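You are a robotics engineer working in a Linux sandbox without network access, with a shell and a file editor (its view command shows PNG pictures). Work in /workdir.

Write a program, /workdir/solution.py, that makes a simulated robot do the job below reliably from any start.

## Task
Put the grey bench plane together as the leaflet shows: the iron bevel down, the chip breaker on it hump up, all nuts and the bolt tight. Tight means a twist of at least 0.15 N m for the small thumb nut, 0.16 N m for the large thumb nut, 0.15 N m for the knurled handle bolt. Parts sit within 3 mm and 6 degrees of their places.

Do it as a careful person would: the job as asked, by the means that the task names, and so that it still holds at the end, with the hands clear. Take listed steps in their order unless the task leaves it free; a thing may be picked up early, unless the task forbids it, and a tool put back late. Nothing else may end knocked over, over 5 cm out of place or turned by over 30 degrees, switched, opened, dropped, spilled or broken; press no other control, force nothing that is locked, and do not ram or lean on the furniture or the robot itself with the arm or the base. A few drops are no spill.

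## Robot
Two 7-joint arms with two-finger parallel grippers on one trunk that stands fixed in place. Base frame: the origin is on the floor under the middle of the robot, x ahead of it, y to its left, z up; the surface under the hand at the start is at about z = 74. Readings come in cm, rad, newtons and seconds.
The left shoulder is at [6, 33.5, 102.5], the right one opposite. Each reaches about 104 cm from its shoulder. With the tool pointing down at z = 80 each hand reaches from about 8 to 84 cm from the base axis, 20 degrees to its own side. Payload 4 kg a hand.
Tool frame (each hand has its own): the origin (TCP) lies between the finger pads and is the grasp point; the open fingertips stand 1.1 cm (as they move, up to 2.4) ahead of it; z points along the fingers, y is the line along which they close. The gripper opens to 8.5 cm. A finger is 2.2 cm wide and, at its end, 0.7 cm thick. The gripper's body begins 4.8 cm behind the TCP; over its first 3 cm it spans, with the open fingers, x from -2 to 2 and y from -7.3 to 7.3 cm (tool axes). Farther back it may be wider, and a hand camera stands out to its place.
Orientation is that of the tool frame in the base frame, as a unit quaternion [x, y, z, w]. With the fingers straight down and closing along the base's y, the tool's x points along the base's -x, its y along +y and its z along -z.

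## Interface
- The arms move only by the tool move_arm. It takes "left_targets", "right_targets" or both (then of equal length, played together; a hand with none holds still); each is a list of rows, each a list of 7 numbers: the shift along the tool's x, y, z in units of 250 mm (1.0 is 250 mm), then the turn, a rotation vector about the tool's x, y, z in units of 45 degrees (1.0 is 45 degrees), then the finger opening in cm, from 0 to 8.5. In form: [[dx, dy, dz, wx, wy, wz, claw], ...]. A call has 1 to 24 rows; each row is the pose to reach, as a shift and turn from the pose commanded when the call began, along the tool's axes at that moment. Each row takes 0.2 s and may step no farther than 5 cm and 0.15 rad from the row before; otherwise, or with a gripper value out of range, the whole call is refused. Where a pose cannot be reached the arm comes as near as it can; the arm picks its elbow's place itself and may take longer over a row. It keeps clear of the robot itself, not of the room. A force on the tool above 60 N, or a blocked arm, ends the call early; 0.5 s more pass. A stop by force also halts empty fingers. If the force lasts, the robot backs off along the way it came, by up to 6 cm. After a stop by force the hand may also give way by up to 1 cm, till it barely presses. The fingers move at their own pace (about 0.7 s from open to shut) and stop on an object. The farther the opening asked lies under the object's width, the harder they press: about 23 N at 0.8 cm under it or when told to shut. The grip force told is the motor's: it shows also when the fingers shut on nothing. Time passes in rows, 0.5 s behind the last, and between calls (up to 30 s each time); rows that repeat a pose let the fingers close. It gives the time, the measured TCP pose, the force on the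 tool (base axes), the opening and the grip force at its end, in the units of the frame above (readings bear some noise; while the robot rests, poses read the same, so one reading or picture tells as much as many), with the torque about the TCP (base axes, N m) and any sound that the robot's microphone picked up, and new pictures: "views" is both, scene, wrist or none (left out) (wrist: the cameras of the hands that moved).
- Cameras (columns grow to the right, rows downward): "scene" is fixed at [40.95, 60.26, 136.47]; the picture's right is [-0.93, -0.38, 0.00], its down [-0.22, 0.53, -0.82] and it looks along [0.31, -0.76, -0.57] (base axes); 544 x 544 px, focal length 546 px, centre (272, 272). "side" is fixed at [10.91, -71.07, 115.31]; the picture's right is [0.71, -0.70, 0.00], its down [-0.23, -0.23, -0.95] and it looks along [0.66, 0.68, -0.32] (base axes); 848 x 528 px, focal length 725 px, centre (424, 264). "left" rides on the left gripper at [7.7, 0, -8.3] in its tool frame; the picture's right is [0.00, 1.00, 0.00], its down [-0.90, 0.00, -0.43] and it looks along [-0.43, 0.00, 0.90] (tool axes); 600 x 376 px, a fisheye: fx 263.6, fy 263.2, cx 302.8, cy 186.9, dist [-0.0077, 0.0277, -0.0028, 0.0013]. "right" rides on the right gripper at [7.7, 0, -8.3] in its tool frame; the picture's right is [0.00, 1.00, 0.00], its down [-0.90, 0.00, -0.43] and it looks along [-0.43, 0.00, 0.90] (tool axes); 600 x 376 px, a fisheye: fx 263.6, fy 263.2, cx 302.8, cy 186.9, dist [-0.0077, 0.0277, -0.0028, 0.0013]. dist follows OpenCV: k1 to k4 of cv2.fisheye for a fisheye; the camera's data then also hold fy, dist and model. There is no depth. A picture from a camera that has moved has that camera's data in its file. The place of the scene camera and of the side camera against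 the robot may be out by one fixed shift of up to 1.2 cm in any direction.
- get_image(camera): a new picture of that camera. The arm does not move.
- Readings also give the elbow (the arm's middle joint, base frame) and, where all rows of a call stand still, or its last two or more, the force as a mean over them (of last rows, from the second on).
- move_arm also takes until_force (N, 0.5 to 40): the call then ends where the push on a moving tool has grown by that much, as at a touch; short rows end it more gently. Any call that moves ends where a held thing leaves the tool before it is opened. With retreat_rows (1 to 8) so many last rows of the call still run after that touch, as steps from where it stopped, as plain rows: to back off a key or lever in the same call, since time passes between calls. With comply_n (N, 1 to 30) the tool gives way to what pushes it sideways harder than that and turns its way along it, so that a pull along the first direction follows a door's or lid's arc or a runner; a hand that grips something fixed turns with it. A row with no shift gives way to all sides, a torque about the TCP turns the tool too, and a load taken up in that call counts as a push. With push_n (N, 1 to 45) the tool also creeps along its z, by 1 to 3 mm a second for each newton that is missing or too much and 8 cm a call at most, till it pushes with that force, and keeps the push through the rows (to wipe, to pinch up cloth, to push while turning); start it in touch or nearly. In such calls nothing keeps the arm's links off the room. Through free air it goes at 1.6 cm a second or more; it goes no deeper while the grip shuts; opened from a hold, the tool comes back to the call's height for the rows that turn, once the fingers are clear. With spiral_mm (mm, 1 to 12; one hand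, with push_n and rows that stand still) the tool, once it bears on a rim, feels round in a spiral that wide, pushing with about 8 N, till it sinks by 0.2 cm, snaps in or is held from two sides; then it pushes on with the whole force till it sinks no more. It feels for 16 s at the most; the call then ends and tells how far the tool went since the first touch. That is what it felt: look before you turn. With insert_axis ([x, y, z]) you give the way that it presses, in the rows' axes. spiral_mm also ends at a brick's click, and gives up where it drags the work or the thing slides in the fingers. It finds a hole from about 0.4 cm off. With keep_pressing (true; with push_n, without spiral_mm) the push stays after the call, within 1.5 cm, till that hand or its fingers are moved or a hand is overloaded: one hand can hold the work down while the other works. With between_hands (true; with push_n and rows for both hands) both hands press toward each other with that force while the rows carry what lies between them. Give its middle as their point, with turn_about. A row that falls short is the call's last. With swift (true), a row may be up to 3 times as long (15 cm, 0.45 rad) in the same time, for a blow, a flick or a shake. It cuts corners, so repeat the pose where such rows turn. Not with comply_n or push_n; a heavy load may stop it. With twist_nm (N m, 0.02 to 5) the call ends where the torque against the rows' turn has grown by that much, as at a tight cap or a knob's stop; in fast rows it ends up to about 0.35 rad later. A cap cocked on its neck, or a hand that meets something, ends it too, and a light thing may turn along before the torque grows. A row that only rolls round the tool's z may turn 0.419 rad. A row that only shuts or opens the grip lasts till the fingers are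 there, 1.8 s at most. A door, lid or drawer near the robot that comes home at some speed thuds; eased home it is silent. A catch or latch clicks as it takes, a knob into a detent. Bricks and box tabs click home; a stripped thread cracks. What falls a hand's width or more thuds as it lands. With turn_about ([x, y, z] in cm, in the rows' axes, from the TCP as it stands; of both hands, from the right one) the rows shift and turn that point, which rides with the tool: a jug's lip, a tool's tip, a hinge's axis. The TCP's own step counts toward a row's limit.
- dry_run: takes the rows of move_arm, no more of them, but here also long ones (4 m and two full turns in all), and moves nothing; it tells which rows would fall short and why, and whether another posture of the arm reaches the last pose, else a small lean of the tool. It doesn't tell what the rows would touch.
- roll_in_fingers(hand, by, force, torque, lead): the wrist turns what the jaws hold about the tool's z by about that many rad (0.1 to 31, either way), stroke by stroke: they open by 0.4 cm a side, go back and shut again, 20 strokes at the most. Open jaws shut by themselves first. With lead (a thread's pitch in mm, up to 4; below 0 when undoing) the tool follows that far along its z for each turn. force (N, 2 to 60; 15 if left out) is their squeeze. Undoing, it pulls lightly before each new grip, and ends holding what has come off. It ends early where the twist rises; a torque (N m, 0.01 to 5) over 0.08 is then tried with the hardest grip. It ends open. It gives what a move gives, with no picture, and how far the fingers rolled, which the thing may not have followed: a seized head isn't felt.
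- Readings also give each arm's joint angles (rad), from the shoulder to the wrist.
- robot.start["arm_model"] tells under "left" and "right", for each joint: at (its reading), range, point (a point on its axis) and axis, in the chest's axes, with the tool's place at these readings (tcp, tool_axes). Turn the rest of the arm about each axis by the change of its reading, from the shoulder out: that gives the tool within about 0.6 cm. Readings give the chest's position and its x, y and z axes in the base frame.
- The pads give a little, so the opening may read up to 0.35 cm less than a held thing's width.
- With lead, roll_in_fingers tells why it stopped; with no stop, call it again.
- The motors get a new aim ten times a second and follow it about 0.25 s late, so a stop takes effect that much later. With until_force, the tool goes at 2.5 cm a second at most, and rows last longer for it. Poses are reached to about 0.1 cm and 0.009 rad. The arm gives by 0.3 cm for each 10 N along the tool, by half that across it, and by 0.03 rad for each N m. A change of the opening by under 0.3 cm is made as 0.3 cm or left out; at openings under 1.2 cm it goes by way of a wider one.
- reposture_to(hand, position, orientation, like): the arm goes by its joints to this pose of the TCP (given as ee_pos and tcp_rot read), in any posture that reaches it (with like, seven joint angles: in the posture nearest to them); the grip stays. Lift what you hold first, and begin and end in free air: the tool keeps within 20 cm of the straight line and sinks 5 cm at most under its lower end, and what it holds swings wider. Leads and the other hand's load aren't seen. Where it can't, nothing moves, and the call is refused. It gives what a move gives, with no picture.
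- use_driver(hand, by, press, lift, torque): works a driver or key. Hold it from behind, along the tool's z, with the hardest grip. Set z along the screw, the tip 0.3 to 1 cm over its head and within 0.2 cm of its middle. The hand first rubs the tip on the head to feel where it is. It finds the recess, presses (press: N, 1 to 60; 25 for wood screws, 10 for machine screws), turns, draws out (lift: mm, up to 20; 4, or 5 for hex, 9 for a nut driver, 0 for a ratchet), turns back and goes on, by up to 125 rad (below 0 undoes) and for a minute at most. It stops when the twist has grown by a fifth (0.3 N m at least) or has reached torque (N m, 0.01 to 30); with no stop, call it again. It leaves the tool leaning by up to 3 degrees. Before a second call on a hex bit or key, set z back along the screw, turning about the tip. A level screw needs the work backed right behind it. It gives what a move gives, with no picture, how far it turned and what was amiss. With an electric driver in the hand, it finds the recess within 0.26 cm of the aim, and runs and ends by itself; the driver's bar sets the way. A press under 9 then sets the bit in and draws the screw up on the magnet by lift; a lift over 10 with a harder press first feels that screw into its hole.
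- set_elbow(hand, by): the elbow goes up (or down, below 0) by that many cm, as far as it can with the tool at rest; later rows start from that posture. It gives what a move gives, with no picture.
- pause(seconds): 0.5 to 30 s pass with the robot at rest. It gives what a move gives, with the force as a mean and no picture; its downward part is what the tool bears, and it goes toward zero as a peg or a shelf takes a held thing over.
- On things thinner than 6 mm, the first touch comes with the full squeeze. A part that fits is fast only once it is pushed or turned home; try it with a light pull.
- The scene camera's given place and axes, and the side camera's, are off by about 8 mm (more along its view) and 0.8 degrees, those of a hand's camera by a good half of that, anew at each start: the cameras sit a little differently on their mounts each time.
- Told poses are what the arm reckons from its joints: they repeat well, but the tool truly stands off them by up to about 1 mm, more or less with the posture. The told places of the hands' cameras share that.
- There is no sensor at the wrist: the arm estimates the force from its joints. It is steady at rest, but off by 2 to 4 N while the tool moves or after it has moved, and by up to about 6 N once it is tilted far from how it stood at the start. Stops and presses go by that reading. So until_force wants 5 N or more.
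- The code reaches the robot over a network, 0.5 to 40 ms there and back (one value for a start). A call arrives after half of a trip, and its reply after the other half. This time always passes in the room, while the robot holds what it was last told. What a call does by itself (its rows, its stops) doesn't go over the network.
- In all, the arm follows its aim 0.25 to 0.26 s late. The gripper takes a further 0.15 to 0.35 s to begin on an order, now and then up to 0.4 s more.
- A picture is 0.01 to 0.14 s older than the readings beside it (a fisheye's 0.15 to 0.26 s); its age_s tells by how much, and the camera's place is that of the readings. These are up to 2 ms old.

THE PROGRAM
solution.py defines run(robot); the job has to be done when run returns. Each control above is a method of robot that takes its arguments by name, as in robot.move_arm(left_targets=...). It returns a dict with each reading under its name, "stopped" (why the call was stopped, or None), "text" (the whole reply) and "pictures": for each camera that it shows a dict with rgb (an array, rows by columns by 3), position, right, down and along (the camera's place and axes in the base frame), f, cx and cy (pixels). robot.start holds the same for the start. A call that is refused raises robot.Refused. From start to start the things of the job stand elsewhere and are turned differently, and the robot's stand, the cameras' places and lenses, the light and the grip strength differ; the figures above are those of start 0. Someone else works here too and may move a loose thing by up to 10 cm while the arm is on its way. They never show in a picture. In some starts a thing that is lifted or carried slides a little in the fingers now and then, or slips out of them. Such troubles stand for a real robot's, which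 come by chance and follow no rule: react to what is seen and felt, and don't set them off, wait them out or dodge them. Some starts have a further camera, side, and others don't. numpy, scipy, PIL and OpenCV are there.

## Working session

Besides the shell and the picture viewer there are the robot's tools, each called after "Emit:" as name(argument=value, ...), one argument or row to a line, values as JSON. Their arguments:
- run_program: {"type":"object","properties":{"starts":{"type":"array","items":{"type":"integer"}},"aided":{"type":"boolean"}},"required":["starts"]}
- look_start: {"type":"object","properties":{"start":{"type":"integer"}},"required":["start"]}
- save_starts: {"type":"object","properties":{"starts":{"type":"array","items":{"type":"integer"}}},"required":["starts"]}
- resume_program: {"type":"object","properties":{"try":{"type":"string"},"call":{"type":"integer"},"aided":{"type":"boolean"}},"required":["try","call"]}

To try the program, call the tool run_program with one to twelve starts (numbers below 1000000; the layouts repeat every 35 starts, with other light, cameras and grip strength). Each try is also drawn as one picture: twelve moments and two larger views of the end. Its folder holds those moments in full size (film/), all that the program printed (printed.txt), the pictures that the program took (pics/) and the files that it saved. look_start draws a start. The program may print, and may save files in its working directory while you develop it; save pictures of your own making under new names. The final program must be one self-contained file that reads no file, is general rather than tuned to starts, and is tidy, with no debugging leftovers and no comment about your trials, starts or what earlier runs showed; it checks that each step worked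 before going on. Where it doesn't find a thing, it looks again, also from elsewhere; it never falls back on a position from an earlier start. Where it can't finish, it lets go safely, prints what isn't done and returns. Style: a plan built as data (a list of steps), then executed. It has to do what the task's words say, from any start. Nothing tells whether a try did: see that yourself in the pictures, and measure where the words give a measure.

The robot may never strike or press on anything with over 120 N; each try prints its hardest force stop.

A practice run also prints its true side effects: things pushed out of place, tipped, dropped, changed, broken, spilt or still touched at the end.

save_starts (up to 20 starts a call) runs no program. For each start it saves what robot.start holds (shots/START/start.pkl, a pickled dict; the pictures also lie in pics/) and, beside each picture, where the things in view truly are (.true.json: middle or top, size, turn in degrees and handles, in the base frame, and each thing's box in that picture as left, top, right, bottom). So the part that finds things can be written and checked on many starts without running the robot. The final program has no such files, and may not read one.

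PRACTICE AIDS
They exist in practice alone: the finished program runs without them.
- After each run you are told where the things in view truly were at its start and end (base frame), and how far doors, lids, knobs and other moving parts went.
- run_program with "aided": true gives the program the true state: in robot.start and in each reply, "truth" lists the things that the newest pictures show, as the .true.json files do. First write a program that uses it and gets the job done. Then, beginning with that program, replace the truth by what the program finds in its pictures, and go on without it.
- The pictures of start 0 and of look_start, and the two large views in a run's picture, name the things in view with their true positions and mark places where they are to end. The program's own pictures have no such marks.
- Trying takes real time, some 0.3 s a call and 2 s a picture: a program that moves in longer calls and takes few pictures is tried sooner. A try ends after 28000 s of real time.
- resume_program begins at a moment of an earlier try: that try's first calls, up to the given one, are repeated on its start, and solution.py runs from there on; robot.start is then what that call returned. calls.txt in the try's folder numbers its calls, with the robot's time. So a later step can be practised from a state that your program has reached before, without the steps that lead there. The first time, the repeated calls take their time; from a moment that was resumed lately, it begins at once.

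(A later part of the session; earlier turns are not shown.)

View /tmp/a.png

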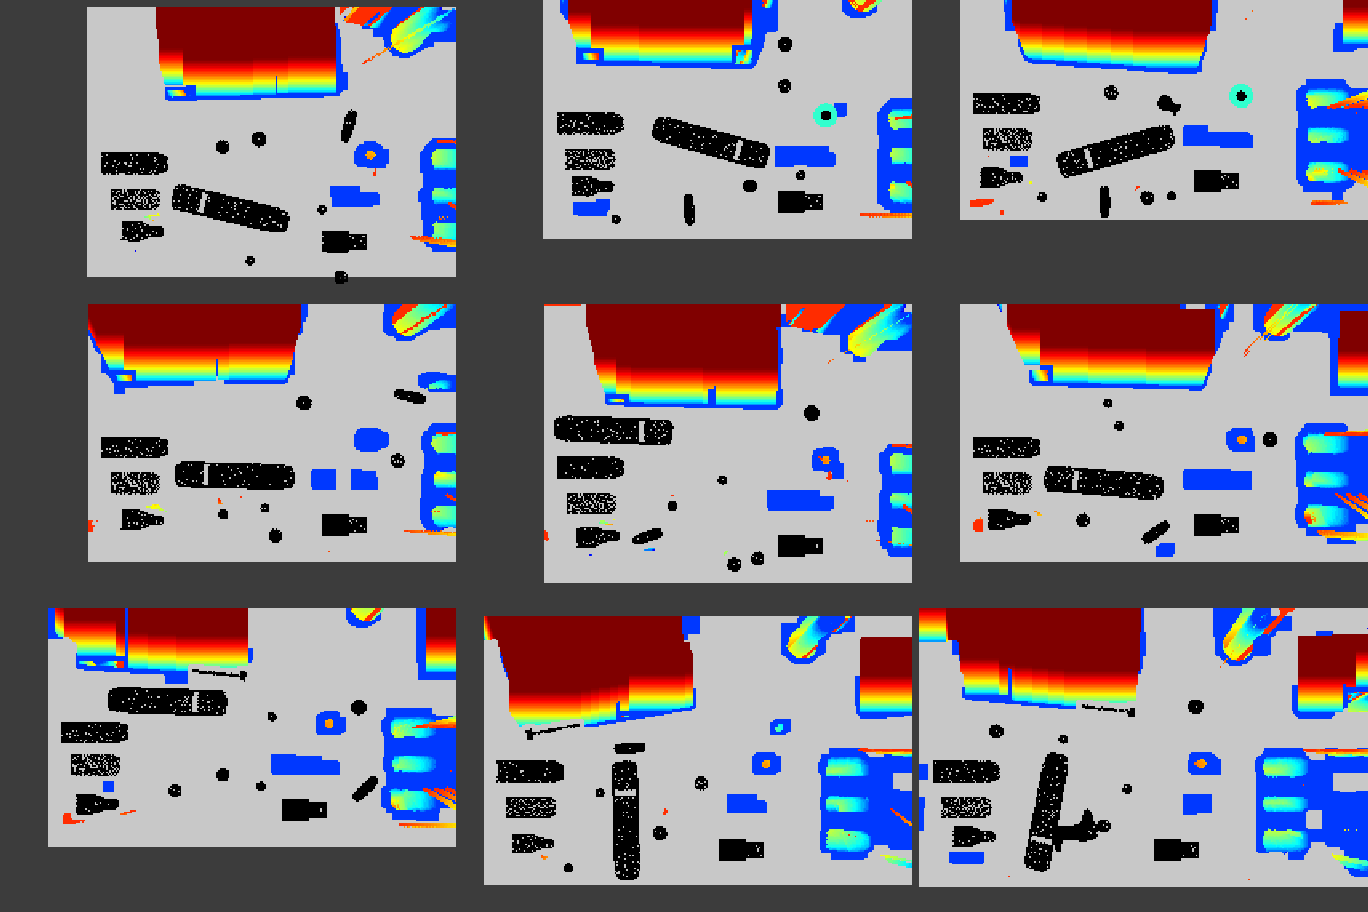

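```bash
cd /workdir && ls && wc -l src/*.py && cat src/a_geometry.py src/b_shapes.py
```

```text
__pycache__
dev
lay.py
mont.py
pics
runs
shots
show.py
solution.py
src
start0
   75 src/a_geometry.py
  150 src/b_shapes.py
  169 src/c_models.py
  234 src/d_vision.py
  158 src/e_motion.py
  249 src/f_search.py
   13 src/z_dev.py
 1048 total
import copy
import itertools
from dataclasses import dataclass

import cv2
import numpy as np
from scipy import ndimage
from scipy.spatial import ConvexHull, cKDTree
from scipy.spatial.transform import Rotation


# ---------------------------------------------------------------- geometry

X, Y, Z = np.eye(3)
DEG = np.pi / 180
norm = np.linalg.norm


def unit(v):
    return v / (norm(v, axis=-1, keepdims=True) + 1e-20)


def ramp(value, zero, one):
    return np.clip((value - zero) / (one - zero), 0, 1)


def shift(x=0.0, y=0.0, z=0.0):
    pose = np.eye(4)
    pose[:3, 3] = x, y, z
    return pose


def turn(rotvec):
    pose = np.eye(4)
    pose[:3, :3] = cv2.Rodrigues(np.array(rotvec, float))[0]
    return pose


def rotvec_of(pose):
    return Rotation.from_matrix(pose[:3, :3]).as_rotvec()


def inverse(pose):
    result = np.eye(4)
    result[:3, :3] = pose[:3, :3].T
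    result[:3, 3] = -pose[:3, 3] @ pose[:3, :3]
    return result


def rigid(pose):
    """A pose freed of the rounding errors that products of poses pile up."""
    return shift(*pose[:3, 3]) @ turn(rotvec_of(pose))


def apply(pose, points):
    return np.asarray(points) @ pose[:3, :3].T + pose[:3, 3]


def swing(a, b):
    """The shortest rotation vector that takes direction a to direction b."""
    axis = np.cross(a, b + 1e-8 * X)
    return unit(axis) * np.arctan2(norm(axis), np.dot(a, b))


def about(point, rotvec):
    """A turn about an axis through a point."""
    return shift(*point) @ turn(rotvec) @ shift(*-np.asarray(point))


DOWN = turn(X * np.pi)


def pointing_down(x, y, z, yaw):
    """The tool pointing down, with its camera on the side that the yaw names."""
    return shift(x, y, z) @ turn(Z * yaw) @ DOWN


# ------------------------------------------------------------ solid models

def oval(corners=32, power=2.0):
    angle = (np.arange(corners) + 0.5) * 2 * np.pi / corners
    points = np.stack([np.cos(angle), np.sin(angle)], 1)
    return np.sign(points) * np.abs(points) ** (2 / power)


class Loft:
    """An outline swept along z through levels (z, x offset, x scale, y scale)."""

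    def __init__(self, outline, levels, pose=np.eye(4), hollow=False):
        self.outline = np.array(outline, float)
        self.levels = np.array(levels, float)
        self.pose, self.hollow = pose, hollow
        z, offset, sx, sy = self.levels.T[:, :, None]
        ox, oy = self.outline.T
        self.rings = apply(pose, np.stack([offset + sx * ox, sy * oy, z + 0 * ox], -1))

    def edges(self):
        """Every mesh edge as its two ends and the normals of its two faces."""
        here, ahead = self.rings, np.roll(self.rings, -1, 1)
        side = unit(np.cross(ahead[1:] - here[:-1], here[1:] - ahead[:-1]))
        cap = np.broadcast_to(self.pose[:3, 2], side[:1].shape)
        faces = np.concatenate([-cap, -side if self.hollow else side, cap])
        found = [np.stack([here, ahead, faces[:-1], faces[1:]], 2)]
        if not self.hollow:
            found.append(np.stack([here[:-1], here[1:], side, np.roll(side, 1, 1)], 2))
        return np.concatenate([group.reshape(-1, 4, 3) for group in found])

    def contains(self, points):
        x, y, z = apply(inverse(self.pose), points).T
        heights = self.levels[:, 0]
        offset, sx, sy = (np.interp(z, heights, column) for column in self.levels.T[1:])
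        scale = 500 / np.abs(self.outline).max()
        mask = np.zeros((1024, 1024), np.uint8)
        cv2.fillPoly(mask, [np.rint(self.outline * scale + 512).astype(np.int32)], 1)
        col, row = (np.clip(np.rint(v * scale + 512), 0, 1023).astype(int)
                    for v in ((x - offset) / sx, y / sy))
        return (mask[row, col] > 0) & (z >= heights[0]) & (z <= heights[-1])


def lathe(profile, pose=np.eye(4), hollow=False):
    """A round solid from (z, radius) pairs."""
    return Loft(oval(), [(z, 0, r, r) for z, r in profile], pose, hollow)


def bore(x, radius, top):
    return lathe([(0, radius), (top, radius)], shift(x), hollow=True)


def bar(sections, pose=np.eye(4)):
    """A solid of rectangular sections (x, bottom, top, half width)."""
    levels = [(x, -(low + high) / 2, (high - low) / 2, half) for x, low, high, half in sections]
    return Loft([(-1, -1), (1, -1), (1, 1), (-1, 1)], levels, pose @ turn(Y * np.pi / 2))


def pin(radius, height, pose, taper=0.1):
    return lathe([(0, radius), (height - taper, radius), (height, radius - 0.11)], pose)


class Shape:
    """A union of lofts: edge samples for fitting, voxels for hiding, skin for clearance."""

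    CELL = 0.1

    def __init__(self, *lofts, spacing=0.2):
        edges = np.concatenate([loft.edges() for loft in lofts])
        length = norm(edges[:, 1] - edges[:, 0], axis=1)
        count = np.maximum(1, np.rint(length / spacing)).astype(int)
        start, end, self.face_a, self.face_b = np.repeat(edges, count, 0).transpose(1, 0, 2)
        part = np.concatenate([(np.arange(n) + 0.5) / n for n in count])
        self.points = start + (end - start) * part[:, None]
        self.tangents = unit(end - start)
        self.sharp = np.sum(self.face_a * self.face_b, 1) < 0.55
        self.corners = np.concatenate([loft.rings.reshape(-1, 3) for loft in lofts])
        self.slabs = [np.concatenate(pair) for loft in lofts if not loft.hollow
                      for pair in zip(loft.rings, loft.rings[1:])]
        self.low = self.corners.min(0) - 1.5 * self.CELL
        self.middle = (self.corners.min(0) + self.corners.max(0)) / 2
        self.radius = norm(self.corners - self.middle, axis=1).max()
        self.voxels = np.zeros(self.cells(self.corners.max(0)) + 3, bool)
        for loft in lofts:
            cells = self.cells(loft.rings.reshape(-1, 3))
            cells = np.argwhere(np.ones(np.ptp(cells, axis=0) + 1, bool)) + cells.min(0)
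            inside = cells[loft.contains(cells * self.CELL + self.low)]
            self.voxels[tuple(inside.T)] = not loft.hollow
        skin = np.argwhere(self.voxels & ~ndimage.binary_erosion(self.voxels))
        skin = np.random.default_rng(0).permutation(skin)
        self.skin = skin[np.unique(skin // 4, axis=0, return_index=True)[1]] * self.CELL + self.low

    def cells(self, points):
        return np.rint((points - self.low) / self.CELL).astype(int)

    def hides(self, points, eye):
        """Which points the shape hides from an eye, all in the shape's frame."""
        ray = eye - points + 1e-9
        bounds = np.array([self.low, self.low + (np.array(self.voxels.shape) - 1) * self.CELL])
        crossing = (bounds[:, None] - points) / ray
        enter = np.maximum(crossing.min(0).max(1), 0)
        leave = np.minimum(crossing.max(0).min(1), 1)
        hidden = leave > enter
        if hidden.any():
            steps = int(((leave - enter) * norm(ray, axis=1)).max() / (1.5 * self.CELL)) + 2
            along = np.linspace(enter[hidden], leave[hidden], steps)[..., None]
            cells = self.cells(points[hidden] + along * ray[hidden])
            hidden[hidden] = self.voxels[cells[..., 0], cells[..., 1], cells[..., 2]].any(0)
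        return hidden

    def contour(self, eye):
        """The edge samples that show from an eye: points, tangents and points just outside."""
        ray = unit(eye - self.points)
        a, b = np.sum(ray * self.face_a, 1), np.sum(ray * self.face_b, 1)
        keep = np.flatnonzero((a * b < 0) | (self.sharp & (np.minimum(a, b) > 0.1)))
        outside = self.points[keep] + 0.11 * unit(self.face_a[keep] + self.face_b[keep])
        shown = ~self.hides(outside, eye)
        return self.points[keep[shown]], self.tangents[keep[shown]], outside[shown]


class Kind(Shape):
    """The shape of a loose part, with what it takes to find and to hold it.

    perch is the height at which its stand keeps it, if it has one; twins are the turns that
    leave it looking the same."""

    def __init__(self, *lofts, colour, grasps, perch=None):
        super().__init__(*lofts)
        self.colour, self.grasps = colour, grasps
        self.round = all(np.ptp(norm(loft.rings[..., :2], axis=2), axis=1).max() < 0.01
                         for loft in lofts)
        self.twins = [turn(Z * k * 15 * DEG) for k in range(24 if self.round else 1)]
        if self.round and np.ptp(lofts[0].levels[:, 2]) == 0:
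            self.twins += [about(self.middle, X * np.pi) @ twin for twin in self.twins]
        self.rests = self.resting_poses()
        self.stances = self.rests + ([shift(z=perch) @ self.rests[0]] if perch else [])

    def resting_poses(self):
        """The ways to lie on a plane, upright first, with the centre of mass over the origin."""
        centre = np.argwhere(self.voxels).mean(0) * self.CELL + self.low
        faces = ConvexHull(self.corners - centre).equations
        found, cone = [(-Z, centre[2])], unit(np.c_[0.4 * oval(180), np.ones(180)])
        for *normal, offset in sorted(faces.tolist(), key=lambda face: -face[3]):
            tipped = apply(turn(swing(Z, normal)), cone)
            stable = ((self.corners - centre) @ tipped.T).max(0).min() > -offset - 0.01
            down = np.array([norm(normal[:2]), 0, normal[2]] if self.round else normal)
            if stable and all(down @ known < 0.9 for known, _ in found):
                found.append((down, -offset))
        return [shift(z=height) @ turn(swing(down, -Z)) @ shift(*-centre) for down, height in found]
```

```bash
cd /workdir && cat src/c_models.py
```

```text
# ------------------------------------------------ the gripper, in the tool frame

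WIDE = 8.5
SPARE = 1.5
PAD = Shape(bar([(-1.17, -3.87, 0.03, 0.25), (1.27, -3.87, 0.03, 0.25)]))


def fingertip(gap):
    """How far the fingertips stand ahead of the TCP at an opening."""
    return np.sqrt(5.72 ** 2 - (gap / 2 - 0.48) ** 2) - 3.2


def hand_boxes(gap):
    """Boxes (low corner, high corner) round the half of the hand with positive y."""
    tip, y = fingertip(gap), gap / 2
    return np.array([
        [(-1.15, y, tip - 3.9), (1.15, y + 0.7, tip)],
        [(-0.9, y, tip - 4.2), (0.9, y + 1.35, tip - 0.6)],
        [(-1.45, y, tip - 6), (1.45, y + 3.6, tip - 3.8)],
        [(-1.45, y + 1, tip - 7.5), (1.45, max(y + 3.6, 5.6), tip - 5.4)],
        [(-2, max(0.6, y - 1.5), -5.5), (2, y + 1.3, tip - 5.4)],
        [(-2, 0, -10), (2, 7.3, -4.8)],
        [(-5.6, 0, -35), (4.5, 4.5, -8.4)],
        [(3.7, 0, -13), (10.1, 2.2, -8.1)],
        [(3.7, 0, -17.5), (8.6, 4.7, -13.3)]])


def box_corners(box):
    return np.stack(np.meshgrid(*box.T), -1).reshape(-1, 3)


def finger_hulls(gap):
    """Corners of the boxes that the hand's own camera looks at."""
    return [box_corners(box) * [1, side, 1] for box in hand_boxes(gap)[:6] for side in (-1, 1)]


def hand_points(tool, gap):
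    """Points spread through the hand."""
    half = np.concatenate([
        np.stack(np.meshgrid(*(np.linspace(a, b, int((b - a) / 1.2) + 3) for a, b in box.T)),
                 -1).reshape(-1, 3) for box in hand_boxes(gap)])
    return apply(tool, np.concatenate([half, half * [1, -1, 1]]))


def clearance(tool, gap, points):
    """How near the hand comes to any of some points, up to 4 cm."""
    x, y, z = apply(inverse(tool), points).T
    near = np.stack([x, np.abs(y), z], 1)[(np.abs(x - 2) < 12) & (np.abs(y) < 11) & (z < 6.5)]
    boxes = hand_boxes(gap)
    outside = np.maximum(boxes[:, :1] - near, near - boxes[:, 1:]).clip(0)
    return norm(outside, axis=2).min(initial=4)


def lowest(tool, gap):
    """The height of the hand's lowest corner."""
    upward = np.array([tool[2, 0], -abs(tool[2, 1]), tool[2, 2]])
    return tool[2, 3] + (hand_boxes(gap) * upward).min(1).sum(1).min()


@dataclass(eq=False)
class Grasp:
    """Where the tool stands in a part's frame to hold it across a width."""

    tool: np.ndarray
    width: float
    fitting: float  # how well it suits putting the part on, from 0 to 1
    overhang: float  # how far the fingertips reach past the part where nothing stops them


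def grasps(width, x, z, pitch=0, fitting=0.0, overhang=0.0, frame=np.eye(4)):
    """Fingers closing along y with their tips at x and z, the camera on either side."""
    tool = frame @ shift(x, 0, z) @ turn(Y * pitch * DEG) @ DOWN @ shift(z=-fingertip(width))
    return [Grasp(tool, width, fitting, overhang),
            Grasp(tool @ turn(Z * np.pi), width, 0.7 * fitting, overhang)]


# ------------------------------------------- the plane's parts, measured in cm
# In every part's frame x runs towards the plane's heel and z along the way it goes on.

BENCH = 74.0
SOLE = 0.5
CHEEK = [(-13.3, 0.78), (-11, 1.17), (-9, 2.15), (-7, 3.79), (-6, 4.31), (-4.7, 4.58),
         (-3.5, 4.49), (-2, 3.77), (0, 2.13), (3, 1.15), (9.7, 0.76)]
HANDLE_SECTIONS = [(0, -3.74, 3.65), (0.9, -3.77, 3.66), (1.5, -2.78, 3.65), (2.1, -1.48, 3.6),
                   (2.7, -1.14, 3.5), (3.8, -0.82, 3.31), (5.5, -0.97, 2.65), (7.5, -1.58, 1.7),
                   (8.4, -1.9, 1.52), (9.3, -2.17, 1.42), (9.8, -2.15, 1.68),
                   (10.3, -2.08, 2.17), (10.9, -1.77, 3.21), (11.38, -1.27, 3.87)]
BED = shift(-10.01) @ turn(-Y * 45 * DEG) @ shift(5.4)
GREY, BRASS, BROWN, OTHER = range(4)

BODY = Kind(
    bar([(x, 0, SOLE, half) for x, half in
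         [(-14.8, 1.4), (-14.4, 2.49), (-13.6, 3.1), (11.8, 3.1), (14.3, 2.4), (14.8, 1.15)]]),
    *(bar([(x, 0, top, 0.2) for x, top in CHEEK], shift(y=y)) for y in (-2.9, 2.9)),
    Loft([(-7.81, -2.7), (-6.26, -2.7), (-6.26, 2.7), (-7.81, 2.7)],
         [(0, 0, 1, 1), (SOLE, 0, 1, 1)], hollow=True),
    pin(0.38, 6.72, shift(-12.21, 0, SOLE)), pin(0.3, 1.6, shift(3.6, 0, SOLE)),
    pin(0.3, 0.9, shift(7.6, 0, SOLE), 0.25), pin(0.3, 0.9, shift(13, 0, SOLE), 0.25),
    bore(10.6, 0.33, SOLE),
    colour=GREY, grasps=grasps(6.2, -1.6, 0.6))
FROG = Kind(
    bar([(-9.75, 0, 0.26, 2.6), (-5.06, 0, 4.95, 2.6), (-5.05, 3.11, 4.96, 2.6),
         (-3.55, 5.43, 6.46, 2.6), (-3.15, 6.05, 6.06, 2.6)]),
    bar([(-5.4, 0, 0.72, 1.8), (1.4, 0, 0.72, 1.8)]), bore(0, 0.44, 0.72),
    pin(0.39, 2.15, BED), pin(0.29, 1.28, BED @ shift(3), 0.25),
    *(bar([(-4.65, 0, 0.01, 0.49), (3.54, 0, 0.01, 0.49)], BED @ shift(y=y))
      for y in (-2.08, 2.08)),
    colour=GREY, grasps=[
        *grasps(5.2, -4.6, 3.6, fitting=1), *grasps(5.2, -6.7, 1.3, 40),
        *grasps(3.6, -0.4, 0.36, 90), *grasps(3.6, 0, 0.9, 180),
        *(grasp for pitch in (0, 40, 140, 180) for grasp in grasps(
            0.72, 0, 0, pitch, frame=shift(-0.1, 0, 0.36) @ turn(X * 90 * DEG)))])
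HANDLE = Kind(
    Loft(oval(power=3.6), [(z, (a + b) / 2, (b - a) / 2, 1.15 + 0.004 * z)
                           for z, a, b in HANDLE_SECTIONS]),
    bore(0, 0.36, 11.38),
    colour=BROWN, grasps=[
        *grasps(2.39, -0.2, 8.5, fitting=1), *grasps(2.39, -0.2, 8, 30), *grasps(2.39, 0, 8, -30),
        *grasps(2.33, 0.8, 2.5, 180),
        *(grasp for pitch in (-90, -45, 45, 90) for grasp in grasps(
            3.25, -0.35 * np.sign(pitch), 0, pitch,
            frame=shift(0.5, 0, 6.3) @ turn(-Y * 21 * DEG) @ turn(Z * 90 * DEG)))])
IRON = Kind(
    bar([(-6, 0.24, 0.26, 2.555), (-5.45, 0, 0.26, 2.555), (8.15, 0, 0.26, 2.555),
         (10.52, 0, 0.26, 1.57)]),
    bore(0, 0.44, 0.26), bore(3, 0.35, 0.26),
    colour=GREY, perch=1.6, grasps=[
        *grasps(5.1, 2.5, -0.5, fitting=1, overhang=0.6),
        *grasps(5.1, -1, 0.76, 180, overhang=0.6), *grasps(5.1, 6, 0.76, 180, overhang=0.6)])
BREAKER = Kind(
    bar([(-5.85, 0, 0.05, 2.55), (-5.4, 0.25, 0.42, 2.55), (-4.9, 0.32, 0.5, 2.55),
         (-4, 0, 0.18, 2.55), (4.74, 0, 0.18, 2.55), (6.34, 0, 0.18, 1.65)]),
    bore(0, 0.44, 0.18), bore(3, 0.36, 0.18),
    colour=GREY, perch=1.6, grasps=[
        *grasps(5.1, 1.1, -0.5, fitting=1, overhang=0.6),
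        *grasps(5.1, -2.2, 0.68, 180, overhang=0.6), *grasps(5.1, 4, 0.68, 180, overhang=0.6)])
CAP = Kind(
    bar([(-4.98, 0.25, 0.35, 2.41), (-4.6, 0.33, 0.67, 2.41), (-3.97, 0.3, 0.84, 2.41),
         (-3.8, 0, 0.84, 2.41), (-0.8, 0, 0.84, 2.41), (0.79, 0, 0.84, 1.86),
         (1.97, 0, 0.84, 1.27), (4.81, 0, 0.84, 1.15), (5.44, 0, 0.84, 0.55)]),
    bore(0, 0.47, 0.84), bore(3, 0.39, 0.84),
    colour=BRASS, perch=1.6, grasps=[
        *grasps(2.5, 3.2, 0.05, fitting=1, overhang=0.1), *grasps(4.82, -2.3, 0.72, 180)])
SMALL_NUT = Kind(
    lathe([(0, 0.76), (0.63, 0.76), (0.63, 1.04), (1.8, 1.04)]), bore(0, 0.325, 1.8),
    colour=BRASS, grasps=[
        grasps(2.08, 0, 0.6, fitting=1)[0], *grasps(2.08, -0.2, 0.65, 25),
        *grasps(2.08, -0.07, 0.98, 45), grasps(1.52, 0, 0.42, 180)[0]])
LARGE_NUT = Kind(
    lathe([(0, 0.82), (0.45, 0.82), (0.45, 1.59), (1.4, 1.59)]), bore(0, 0.325, 1.4),
    colour=BRASS, grasps=[
        grasps(3.15, 0, 0.45, fitting=1)[0], *grasps(3.15, -0.4, 0.6, 22),
        *grasps(3.15, -0.45, 0.95, 45), grasps(1.64, 0, 0.38, 180)[0]])
RING = Kind(
    lathe([(0, 1.57), (0.8, 1.57)]), bore(0, 0.43, 0.8),
    colour=GREY, grasps=[grasps(3.18, 0, 0.15, fitting=1)[0], *grasps(3.18, -0.5, 0.54, 22)])
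KNOB = Kind(
    lathe([(0, 1.34), (0.3, 1.27), (0.8, 1.05), (1.4, 0.93), (2, 0.99), (2.5, 1.3), (3, 1.63),
           (3.6, 1.78), (4.2, 1.69), (4.7, 1.42), (5.05, 1.09), (5.2, 0.78)]),
    bore(0, 0.42, 5.2),
    colour=BROWN, grasps=[
        grasps(3.5, 0, 2.3, fitting=1)[0], *grasps(3.5, -0.45, 2.6, 25),
        *grasps(3.5, -0.6, 2.9, 42), grasps(2.65, 0, 0.9, 180)[0]])
BOLT = Kind(
    lathe([(0, 0.28), (12.1, 0.28), (12.1, 1.09), (13.2, 1.09)]),
    colour=BRASS, perch=0.6, grasps=[
        grasps(2.2, 0, 12.2, fitting=1)[0], *grasps(0.56, -0.65, 9.3, 90)])
```

```bash
cd /workdir && cat src/d_vision.py
```

```text
# ------------------------------------------------------------------ vision

# How far a thing may be from where it is expected: cm along x, y and z, then rad about them.
CAMERA = (0.5, 0.5, 0.7, 0.01, 0.01, 0.01)
RESTING = (1, 1, 0.005, 0.002, 0.002, 0.2)
NEARBY = (1, 1, 0.08, 0.004, 0.004, 0.1)
LOOSE = (1, 1, 0.5, 0.15, 0.15, 0.2)
GRIPPED = (0.2, 0.1, 0.02, 0.01, 0.02, 0.01)
SLID = (0.6, 0.1, 0.6, 0.01, 0.25, 0.01)
PINNED = (0.1, 0.1, 0.003, 0.001, 0.001, 0.02)
SEATED = (0.1, 0.1, 0.3, 0.03, 0.03, 0.05)


class Part:
    """A shape that lies on the bench or rides on a carrier: a hand or another part."""

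    def __init__(self, shape, place, carrier=None, lost=False):
        self.shape, self.place, self.carrier, self.lost = shape, place, carrier, lost

    @property
    def pose(self):
        return self.carrier.pose @ self.place if self.carrier else self.place

    @pose.setter
    def pose(self, pose):
        self.place = rigid(inverse(self.carrier.pose) @ pose if self.carrier else pose)

    def ride_on(self, carrier):
        pose, self.carrier = self.pose, carrier
        self.pose = pose

    def lineage(self):
        return [self, *self.carrier.lineage()] if isinstance(self.carrier, Part) else [self]

    @property
    def middle(self):
        return apply(self.pose, self.shape.middle)

    def hides(self, points, eye):
        back = inverse(self.pose)
        return self.shape.hides(apply(back, points), apply(back, eye))


class Mount:
    """How a hand camera truly sits, relative to its told place, and how it sees the bench."""

    def __init__(self):
        self.pose, self.wood = np.eye(4), None


def sample(image, pixels, interpolation=cv2.INTER_LINEAR):
    grid = pixels.reshape(-1, pixels.shape[-2], 2).astype(np.float32)
    values = cv2.remap(image, grid, None, interpolation)
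    return values.reshape(pixels.shape[:-1] + image.shape[2:])


class View:
    """A picture from a hand camera."""

    def __init__(self, picture, arm):
        self.lens, self.arm, self.mount, self.tool = picture, arm, arm.mount, arm.pose
        axes = np.stack([picture["right"], picture["down"], picture["along"]], 1)
        self.told = shift(*picture["position"]) @ turn(rotvec_of(axes))
        self.image = cv2.GaussianBlur(np.float32(picture["rgb"]), (0, 0), 0.5)
        self.colours = None
        self.past_hand = self.free_of_hand(arm.pose, arm.gap)
        self.usable = self.past_hand & ~self.silhouette(arm.load, 3) if arm.load else self.past_hand
        self.pads = [Part(PAD, arm.pose @ shift(0, side * (arm.gap / 2 + 0.27), fingertip(arm.gap)))
                     for side in (-1, 1)]

    def carried_along(self):
        """The view of what the hand holds, as if taken from where the hand is now."""
        view = copy.copy(self)
        view.told, view.usable = self.arm.pose @ inverse(self.tool) @ self.told, self.past_hand
        return view

    @property
    def pose(self):
        return self.told @ self.mount.pose

    def project(self, points):
        x, y, z = np.moveaxis(apply(inverse(self.pose), points), -1, 0)
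        lens, radius = self.lens, np.hypot(x, y) + 1e-9
        angle = np.minimum(np.arctan2(radius, z), 1.5)
        if lens.get("model") == "fisheye":
            scale = angle * np.polyval([*lens["dist"][::-1], 1], angle ** 2) / radius
        else:
            scale = np.tan(angle) / radius
        return np.stack([lens["cx"] + lens["f"] * x * scale,
                         lens["cy"] + lens.get("fy", lens["f"]) * y * scale], -1)

    def free_of_hand(self, tool, gap):
        """The pixels inside the lens's circle that the gripper does not cover."""
        mask = np.zeros(self.image.shape[:2], np.uint8)
        centre = round(self.lens["cx"]), round(self.lens["cy"])
        cv2.circle(mask, centre, int(0.48 * mask.shape[1]), 1, -1)
        mask[[0, 1, -2, -1]] = 0
        for corners in finger_hulls(gap):
            pixels = np.rint(self.project(apply(tool, corners))).astype(np.int32)
            cv2.fillConvexPoly(mask, cv2.convexHull(pixels), 0)
        return cv2.erode(mask, np.ones((5, 5), np.uint8))

    def silhouette(self, part, margin=0):
        mask = np.zeros(self.image.shape[:2], np.uint8)
        for slab in part.shape.slabs:
            pixels = np.rint(self.project(apply(part.pose, slab))).astype(np.int32)
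            cv2.fillConvexPoly(mask, cv2.convexHull(pixels), 1)
        return cv2.dilate(mask, np.ones((2 * margin + 1,) * 2, np.uint8))

    def shows(self, pixels):
        return sample(self.usable, pixels, cv2.INTER_NEAREST) > 0


class Outline:
    """The visible edge samples of one part in one view."""

    STEP = 0.5

    def __init__(self, view, part, others=()):
        if part.carrier is view.arm:
            view, others = view.carried_along(), ()
        self.view, self.part = view, part
        eye = view.pose[:3, 3]
        points, tangents, outside = part.shape.contour(apply(inverse(part.pose), eye))
        pixels = view.project(apply(part.pose, points))
        keep = np.zeros(len(points), bool)
        if len(points):
            keep[np.unique(np.floor(pixels / 2.5) @ [1, 4096], return_index=True)[1]] = True
            keep &= view.shows(pixels) | (part in view.pads)
        for other in others:
            if other is not part and other.carrier is not view.arm and keep.any():
                keep[keep] = ~other.hides(apply(part.pose, outside[keep]), eye)
        self.points, self.tangents = points[keep], tangents[keep]

    def __len__(self):
        return len(self.points)

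    def match(self, reach):
        """For each sample: pixels to the nearest clear edge, trust in it, and pixels per cm."""
        view, pose = self.view, self.part.pose
        world = apply(pose, self.points)
        pixels = view.project(world)
        slope = np.stack([view.project(world + 0.01 * a) - pixels for a in (X, Y, Z)], 2) / 0.01
        along = unit(np.einsum("nij,nj->ni", slope, self.tangents @ pose[:3, :3].T))
        across = along[:, ::-1] * [-1, 1]
        offsets = np.arange(-reach - 1, reach + 1.01, self.STEP)
        line = pixels[:, None] + offsets[:, None] * across[:, None]
        a, b, c = (sample(view.image, line + k * along[:, None], cv2.INTER_CUBIC)
                   for k in (-1.2, 0, 1.2))
        mean = (a + b + c) / 3
        contrast = norm(mean[:, 2:] - mean[:, :-2], axis=2)
        askew = norm(c - a, axis=2)[:, 2:-2] / 2.4
        left, peak, right = contrast[:, :-2], contrast[:, 1:-1], contrast[:, 2:]
        offsets = offsets[2:-2]
        trust = np.clip((peak - 1.5 * askew - 2) / 8, 0, 1) * (peak > left) * (peak >= right)
        merit = trust * np.sqrt(peak) * np.exp(-0.8 * (offsets / reach) ** 2)
        best = np.arange(len(self)), merit.argmax(1)
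        bend = np.maximum(2 * peak[best] - left[best] - right[best], 1e-6)
        fine = np.clip((right[best] - left[best]) / (2 * bend), -0.5, 0.5)
        miss = offsets[best[1]] + self.STEP * fine
        return miss, trust[best], np.einsum("ni,nij->nj", across, slope)


def outlines(views, parts, others=()):
    found = (Outline(view, part, [*parts, *others]) for view in views for part in parts)
    return [outline for outline in found if len(outline) >= 8]


def fit(views, parts, freedom, reaches, others=()):
    """Move parts and mounts until the model edges lie on the picture edges.

    freedom maps each movable thing to (frame, spread): how far it may shift along and turn
    about that frame's axes. A mount's frame is the camera's own, given as None."""
    things = list(freedom)
    stiffness = 1 / np.concatenate([freedom[thing][1] for thing in things]) ** 2
    moved = np.zeros(len(stiffness))
    for reach in reaches:
        seen = outlines(views, parts, others)
        seen += [Outline(view, pad) for view in views if view.mount in freedom for pad in view.pads]
        for _ in range(3):
            normal, pull = np.diag(stiffness), -stiffness * moved
            for outline in seen:
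                miss, trust, slope = outline.match(reach)
                world = apply(outline.part.pose, outline.points)
                rows = np.zeros((len(miss), len(moved)))
                for thing in (*outline.part.lineage(), outline.view.mount):
                    if thing in freedom:
                        frame, sign = freedom[thing][0], 1
                        if frame is None:
                            frame, sign = outline.view.pose, -1
                        first = 6 * things.index(thing)
                        lever = np.cross(world - frame[:3, 3], slope)
                        rows[:, first:first + 3] = sign * slope @ frame[:3, :3]
                        rows[:, first + 3:first + 6] = sign * lever @ frame[:3, :3]
                weight = trust / (reach ** 2 + 12 * miss ** 2)
                normal += rows.T @ (rows * weight[:, None])
                pull += rows.T @ (miss * weight)
            step = np.linalg.solve(normal, pull)
            moved += step
            for thing, change in zip(things, step.reshape(-1, 6)):
                frame, motion = freedom[thing][0], shift(*change[:3]) @ turn(change[3:])
                if frame is None:
                    thing.pose = thing.pose @ motion
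                else:
                    thing.pose = frame @ motion @ inverse(frame) @ thing.pose


def edge_support(views, part, others=()):
    """The share of a part's visible model edges that the pictures confirm."""
    hits = total = 0
    for outline in outlines(views, [part], others):
        miss, trust, _ = outline.match(1.5)
        hits += np.sum(trust * (np.abs(miss) < 1.2))
        total += len(outline)
    return hits / (total + 5)


def best_fit(views, part, trials, others=()):
    """Fit a part from several (pose, frame, spread, reaches); return the best one's support.

    A later trial has to do clearly better than an earlier one."""
    best, support = part.pose, -1
    for pose, frame, spread, reaches in trials:
        part.pose = pose
        fit(views, [part], {part: (frame, spread)}, reaches, others)
        found = edge_support(views, part, others)
        if found > support + 0.06:
            best, support = part.pose, found
        if support > 0.78:
            break
    part.pose = best
    return support
```

```bash
cd /workdir && cat src/e_motion.py src/z_dev.py
```

```text
# ------------------------------------------------------------------ motion

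class Trouble(Exception):
    """A step did not go as planned."""


class Arm:
    """One arm with its gripper and camera."""

    NEAREST, FARTHEST = 27.0, 72.0

    def __init__(self, robot, hand):
        self.robot, self.hand = robot, hand
        self.side = 1 if hand == "left" else -1
        model = robot.start["arm_model"][hand]
        joints = np.array([*model["point"][1::2], model["tcp"]])
        self.shoulder = joints[0] + robot.start["chest position"]
        self.upper, self.fore, self.stem = norm(np.diff(joints, axis=0), axis=1)
        self.home = pointing_down(32, 52 * self.side, 106, 40 * DEG * self.side)
        self.mount = Mount()
        self.claw, self.load, self.grasp = WIDE, None, None
        self.note(robot.start)
        self.aim = self.pose

    def note(self, reply):
        def reading(name):
            return np.array(reply[f"{self.hand}_{name}"])
        rotation = Rotation.from_quat(reading("tcp_rot")).as_rotvec()
        self.pose = shift(*reading("ee_pos")) @ turn(rotation)
        self.force, self.torque = reading("contact_force"), reading("ft_torque")
        self.gap, self.squeeze = float(reading("finger_gap")), float(reading("finger_force"))
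        self.joints, self.stopped = reading("joint angles"), reply["stopped"]
        self.reply = reply  # DEV

    def wrist(self, pose):
        """The way from the shoulder to the wrist."""
        return pose[:3, 3] - self.stem * pose[:3, 2] - self.shoulder

    def posture(self, pose):
        """The joint angles that reach a pose with the elbow up."""
        x, y, z = self.wrist(pose)
        cosine = (x * x + y * y + z * z - self.upper ** 2 - self.fore ** 2)
        elbow = np.arccos(np.clip(cosine / (2 * self.upper * self.fore), -1, 1))
        heading = np.arctan2(y, x)
        lean = np.arctan2(np.hypot(x, y), z) - np.arctan2(
            self.fore * np.sin(elbow), self.upper + self.fore * np.cos(elbow))
        hand = (turn(Z * heading) @ turn(Y * (lean + elbow))).T @ pose
        sway, roll = np.arctan2(hand[1, 2], hand[0, 2]), np.arctan2(-hand[2, 1], hand[2, 0])
        bend = np.arccos(np.clip(hand[2, 2], -1, 1))
        return np.array([-heading * self.side, lean, 0, elbow, sway * self.side, bend,
                         roll * self.side])

    def ease(self, pose):
        """How far a pose is from the arm's limits: below 0 out of reach, 1 comfortable."""
        distance, (sway, bend, roll) = norm(self.wrist(pose)), self.posture(pose)[4:]
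        return min(1, (self.FARTHEST - distance) / 4, (distance - self.NEAREST) / 5,
                   (2.2 - abs(sway)) / 0.4, (bend - 0.2) / 0.2, (1.95 - bend) / 0.2,
                   (2.6 - abs(roll)) / 0.5)

    def within_reach(self, pose):
        """A pose moved level, towards the shoulder or away, until the arm reaches it."""
        x, y, z = self.wrist(pose)
        near, far = np.sqrt(np.maximum(np.array([self.NEAREST, self.FARTHEST]) ** 2 - z * z, 1))
        scale = np.clip(np.hypot(x, y), near, far) / np.hypot(x, y) - 1
        return shift(x * scale, y * scale) @ pose

    def between(self, start, goal, stride=4.0):
        """Poses along a straight line, rolling the way round that the wrist allows."""
        tilt = swing(start[:3, 2], goal[:3, 2])
        twist = rotvec_of(inverse(turn(tilt) @ start) @ goal)[2]
        way = goal[:3, 3] - start[:3, 3]
        if not norm(way) < 200:
            raise Trouble("a goal lies outside the workspace")

        def at(t):
            return shift(*way * t) @ about(start[:3, 3], tilt * t) @ start @ turn(Z * twist * t)

        if abs(twist) + norm(way) / 30 > 0.6:
            rolls = np.unwrap([self.posture(at(t))[6] for t in np.linspace(0, 1, 6)])
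            twist -= 2 * np.pi * round(self.side * rolls[-1] / (2 * np.pi))
        rows = int(max(norm(way) / stride, np.hypot(norm(tilt), twist) / 0.13)) + 1
        return [at(k / rows) for k in range(1, rows + 1)]

    def follow(self, poses, claws=None, touching=False, **options):
        """Play poses as rows of move_arm; False if the robot stopped early or fell short."""
        claws = claws or [self.claw] * len(poses)
        for first in range(0, len(poses), 24):
            rows, back = [], inverse(self.aim)
            for pose, claw in zip(poses[first:first + 24], claws[first:first + 24]):
                step = back @ pose
                rows.append(np.r_[step[:3, 3] / 25, rotvec_of(step) / (45 * DEG), claw].tolist())
            self.note(self.robot.move_arm(**{f"{self.hand}_targets": rows}, **options))
            self.aim, self.claw = rigid(pose), claw
            arrived = not self.stopped and self.is_at(pose, 1.0, 0.06)
            if not arrived or not (touching or self.is_at(pose, 0.2, 0.015)):
                self.aim = self.pose
            self.check_load()
            if not arrived:
                return False
        return True

    def check_load(self):
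        if self.load and (self.squeeze < 4 or self.gap < 0.7 * self.grasp.width - 0.2):
            self.load.ride_on(None)
            self.load.lost, self.load = True, None
            self.grip(self.grasp.width + SPARE)
            raise Trouble("it slipped out of the fingers")

    def is_at(self, pose, distance, angle):
        error = inverse(pose) @ self.pose
        return norm(error[:3, 3]) < distance and norm(rotvec_of(error)) < angle

    def line(self, goal, stride=4.0, **options):
        return self.follow(self.between(self.aim, goal, stride), **options)

    def slide(self, way, stride=4.0, **options):
        return self.line(shift(*way) @ self.aim, stride, **options)

    def settle(self, goal):
        """Go to a pose close by, and nudge the tool until its reading agrees."""
        self.line(goal, 1.0)
        for _ in range(3):
            error = inverse(self.pose) @ goal
            if norm(error[:2, 3]) < 0.05:
                break
            self.follow([self.aim @ shift(*0.55 * error[:3, 3]) @ turn(0.4 * rotvec_of(error))])

    def reposture(self, pose):
        """Go to a pose in free air by the joints, elbow up; False if the robot finds no way."""
        try:
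            self.note(self.robot.reposture_to(
                hand=self.hand, position=pose[:3, 3].tolist(), like=self.posture(pose).tolist(),
                orientation=Rotation.from_matrix(pose[:3, :3]).as_quat().tolist()))
        except self.robot.Refused:
            print("reposture refused")  # DEV
            return False
        self.aim = self.pose
        return not self.stopped

    def grip(self, claw):
        self.follow([self.aim], [float(np.clip(claw, 0, WIDE))], touching=True)

    def let_go(self, carrier=None, back=5.0):
        """Leave the load to a carrier or to the bench, and draw the fingers off it."""
        self.load.ride_on(carrier)
        self.load = None
        self.grip(self.gap + 0.9)
        if back:
            self.line(self.aim @ shift(z=-back), 2.0)

    def look(self):
        self.note(self.robot.pause(seconds=0.5))
        self.check_load()
        picture = self.robot.get_image(camera=self.hand)["pictures"][self.hand]
        dev_save(self, picture)  # DEV
        return View(picture, self)
import pickle, time  # DEV
np.set_printoptions(suppress=True, linewidth=200, precision=3)  # DEV
DEVN = [0]  # DEV
def dev_save(arm, picture):  # DEV
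    DEVN[0] += 1  # DEV
    pickle.dump((picture, {k: v for k, v in arm.reply.items() if k not in ('pictures', 'text')}, arm.hand, arm.mount.pose), open(f'v{DEVN[0]:03d}.pkl', 'wb'))  # DEV
def dev_say(arm, tag):  # DEV
    r = arm.reply; t = [l for l in r['text'].split('\n') if not l.startswith(('left', 'right', 'chest', 'time'))]  # DEV
    print(f"{r['time_s']:.0f}s", tag, arm.pose[:3, 3], 'F', arm.force, 'T', arm.torque, 'gap', arm.gap, r[arm.hand + '_finger_force'], *t)  # DEV
def dev_pose(T):  # DEV
    return f"{np.round(T[:3, 3], 2)}{np.round(rotvec_of(T) / DEG, 1)}"  # DEV
import faulthandler  # DEV
def dev_watchdog(seconds): faulthandler.dump_traceback_later(seconds, exit=True, file=open('watchdog.txt', 'w'))  # DEV
```

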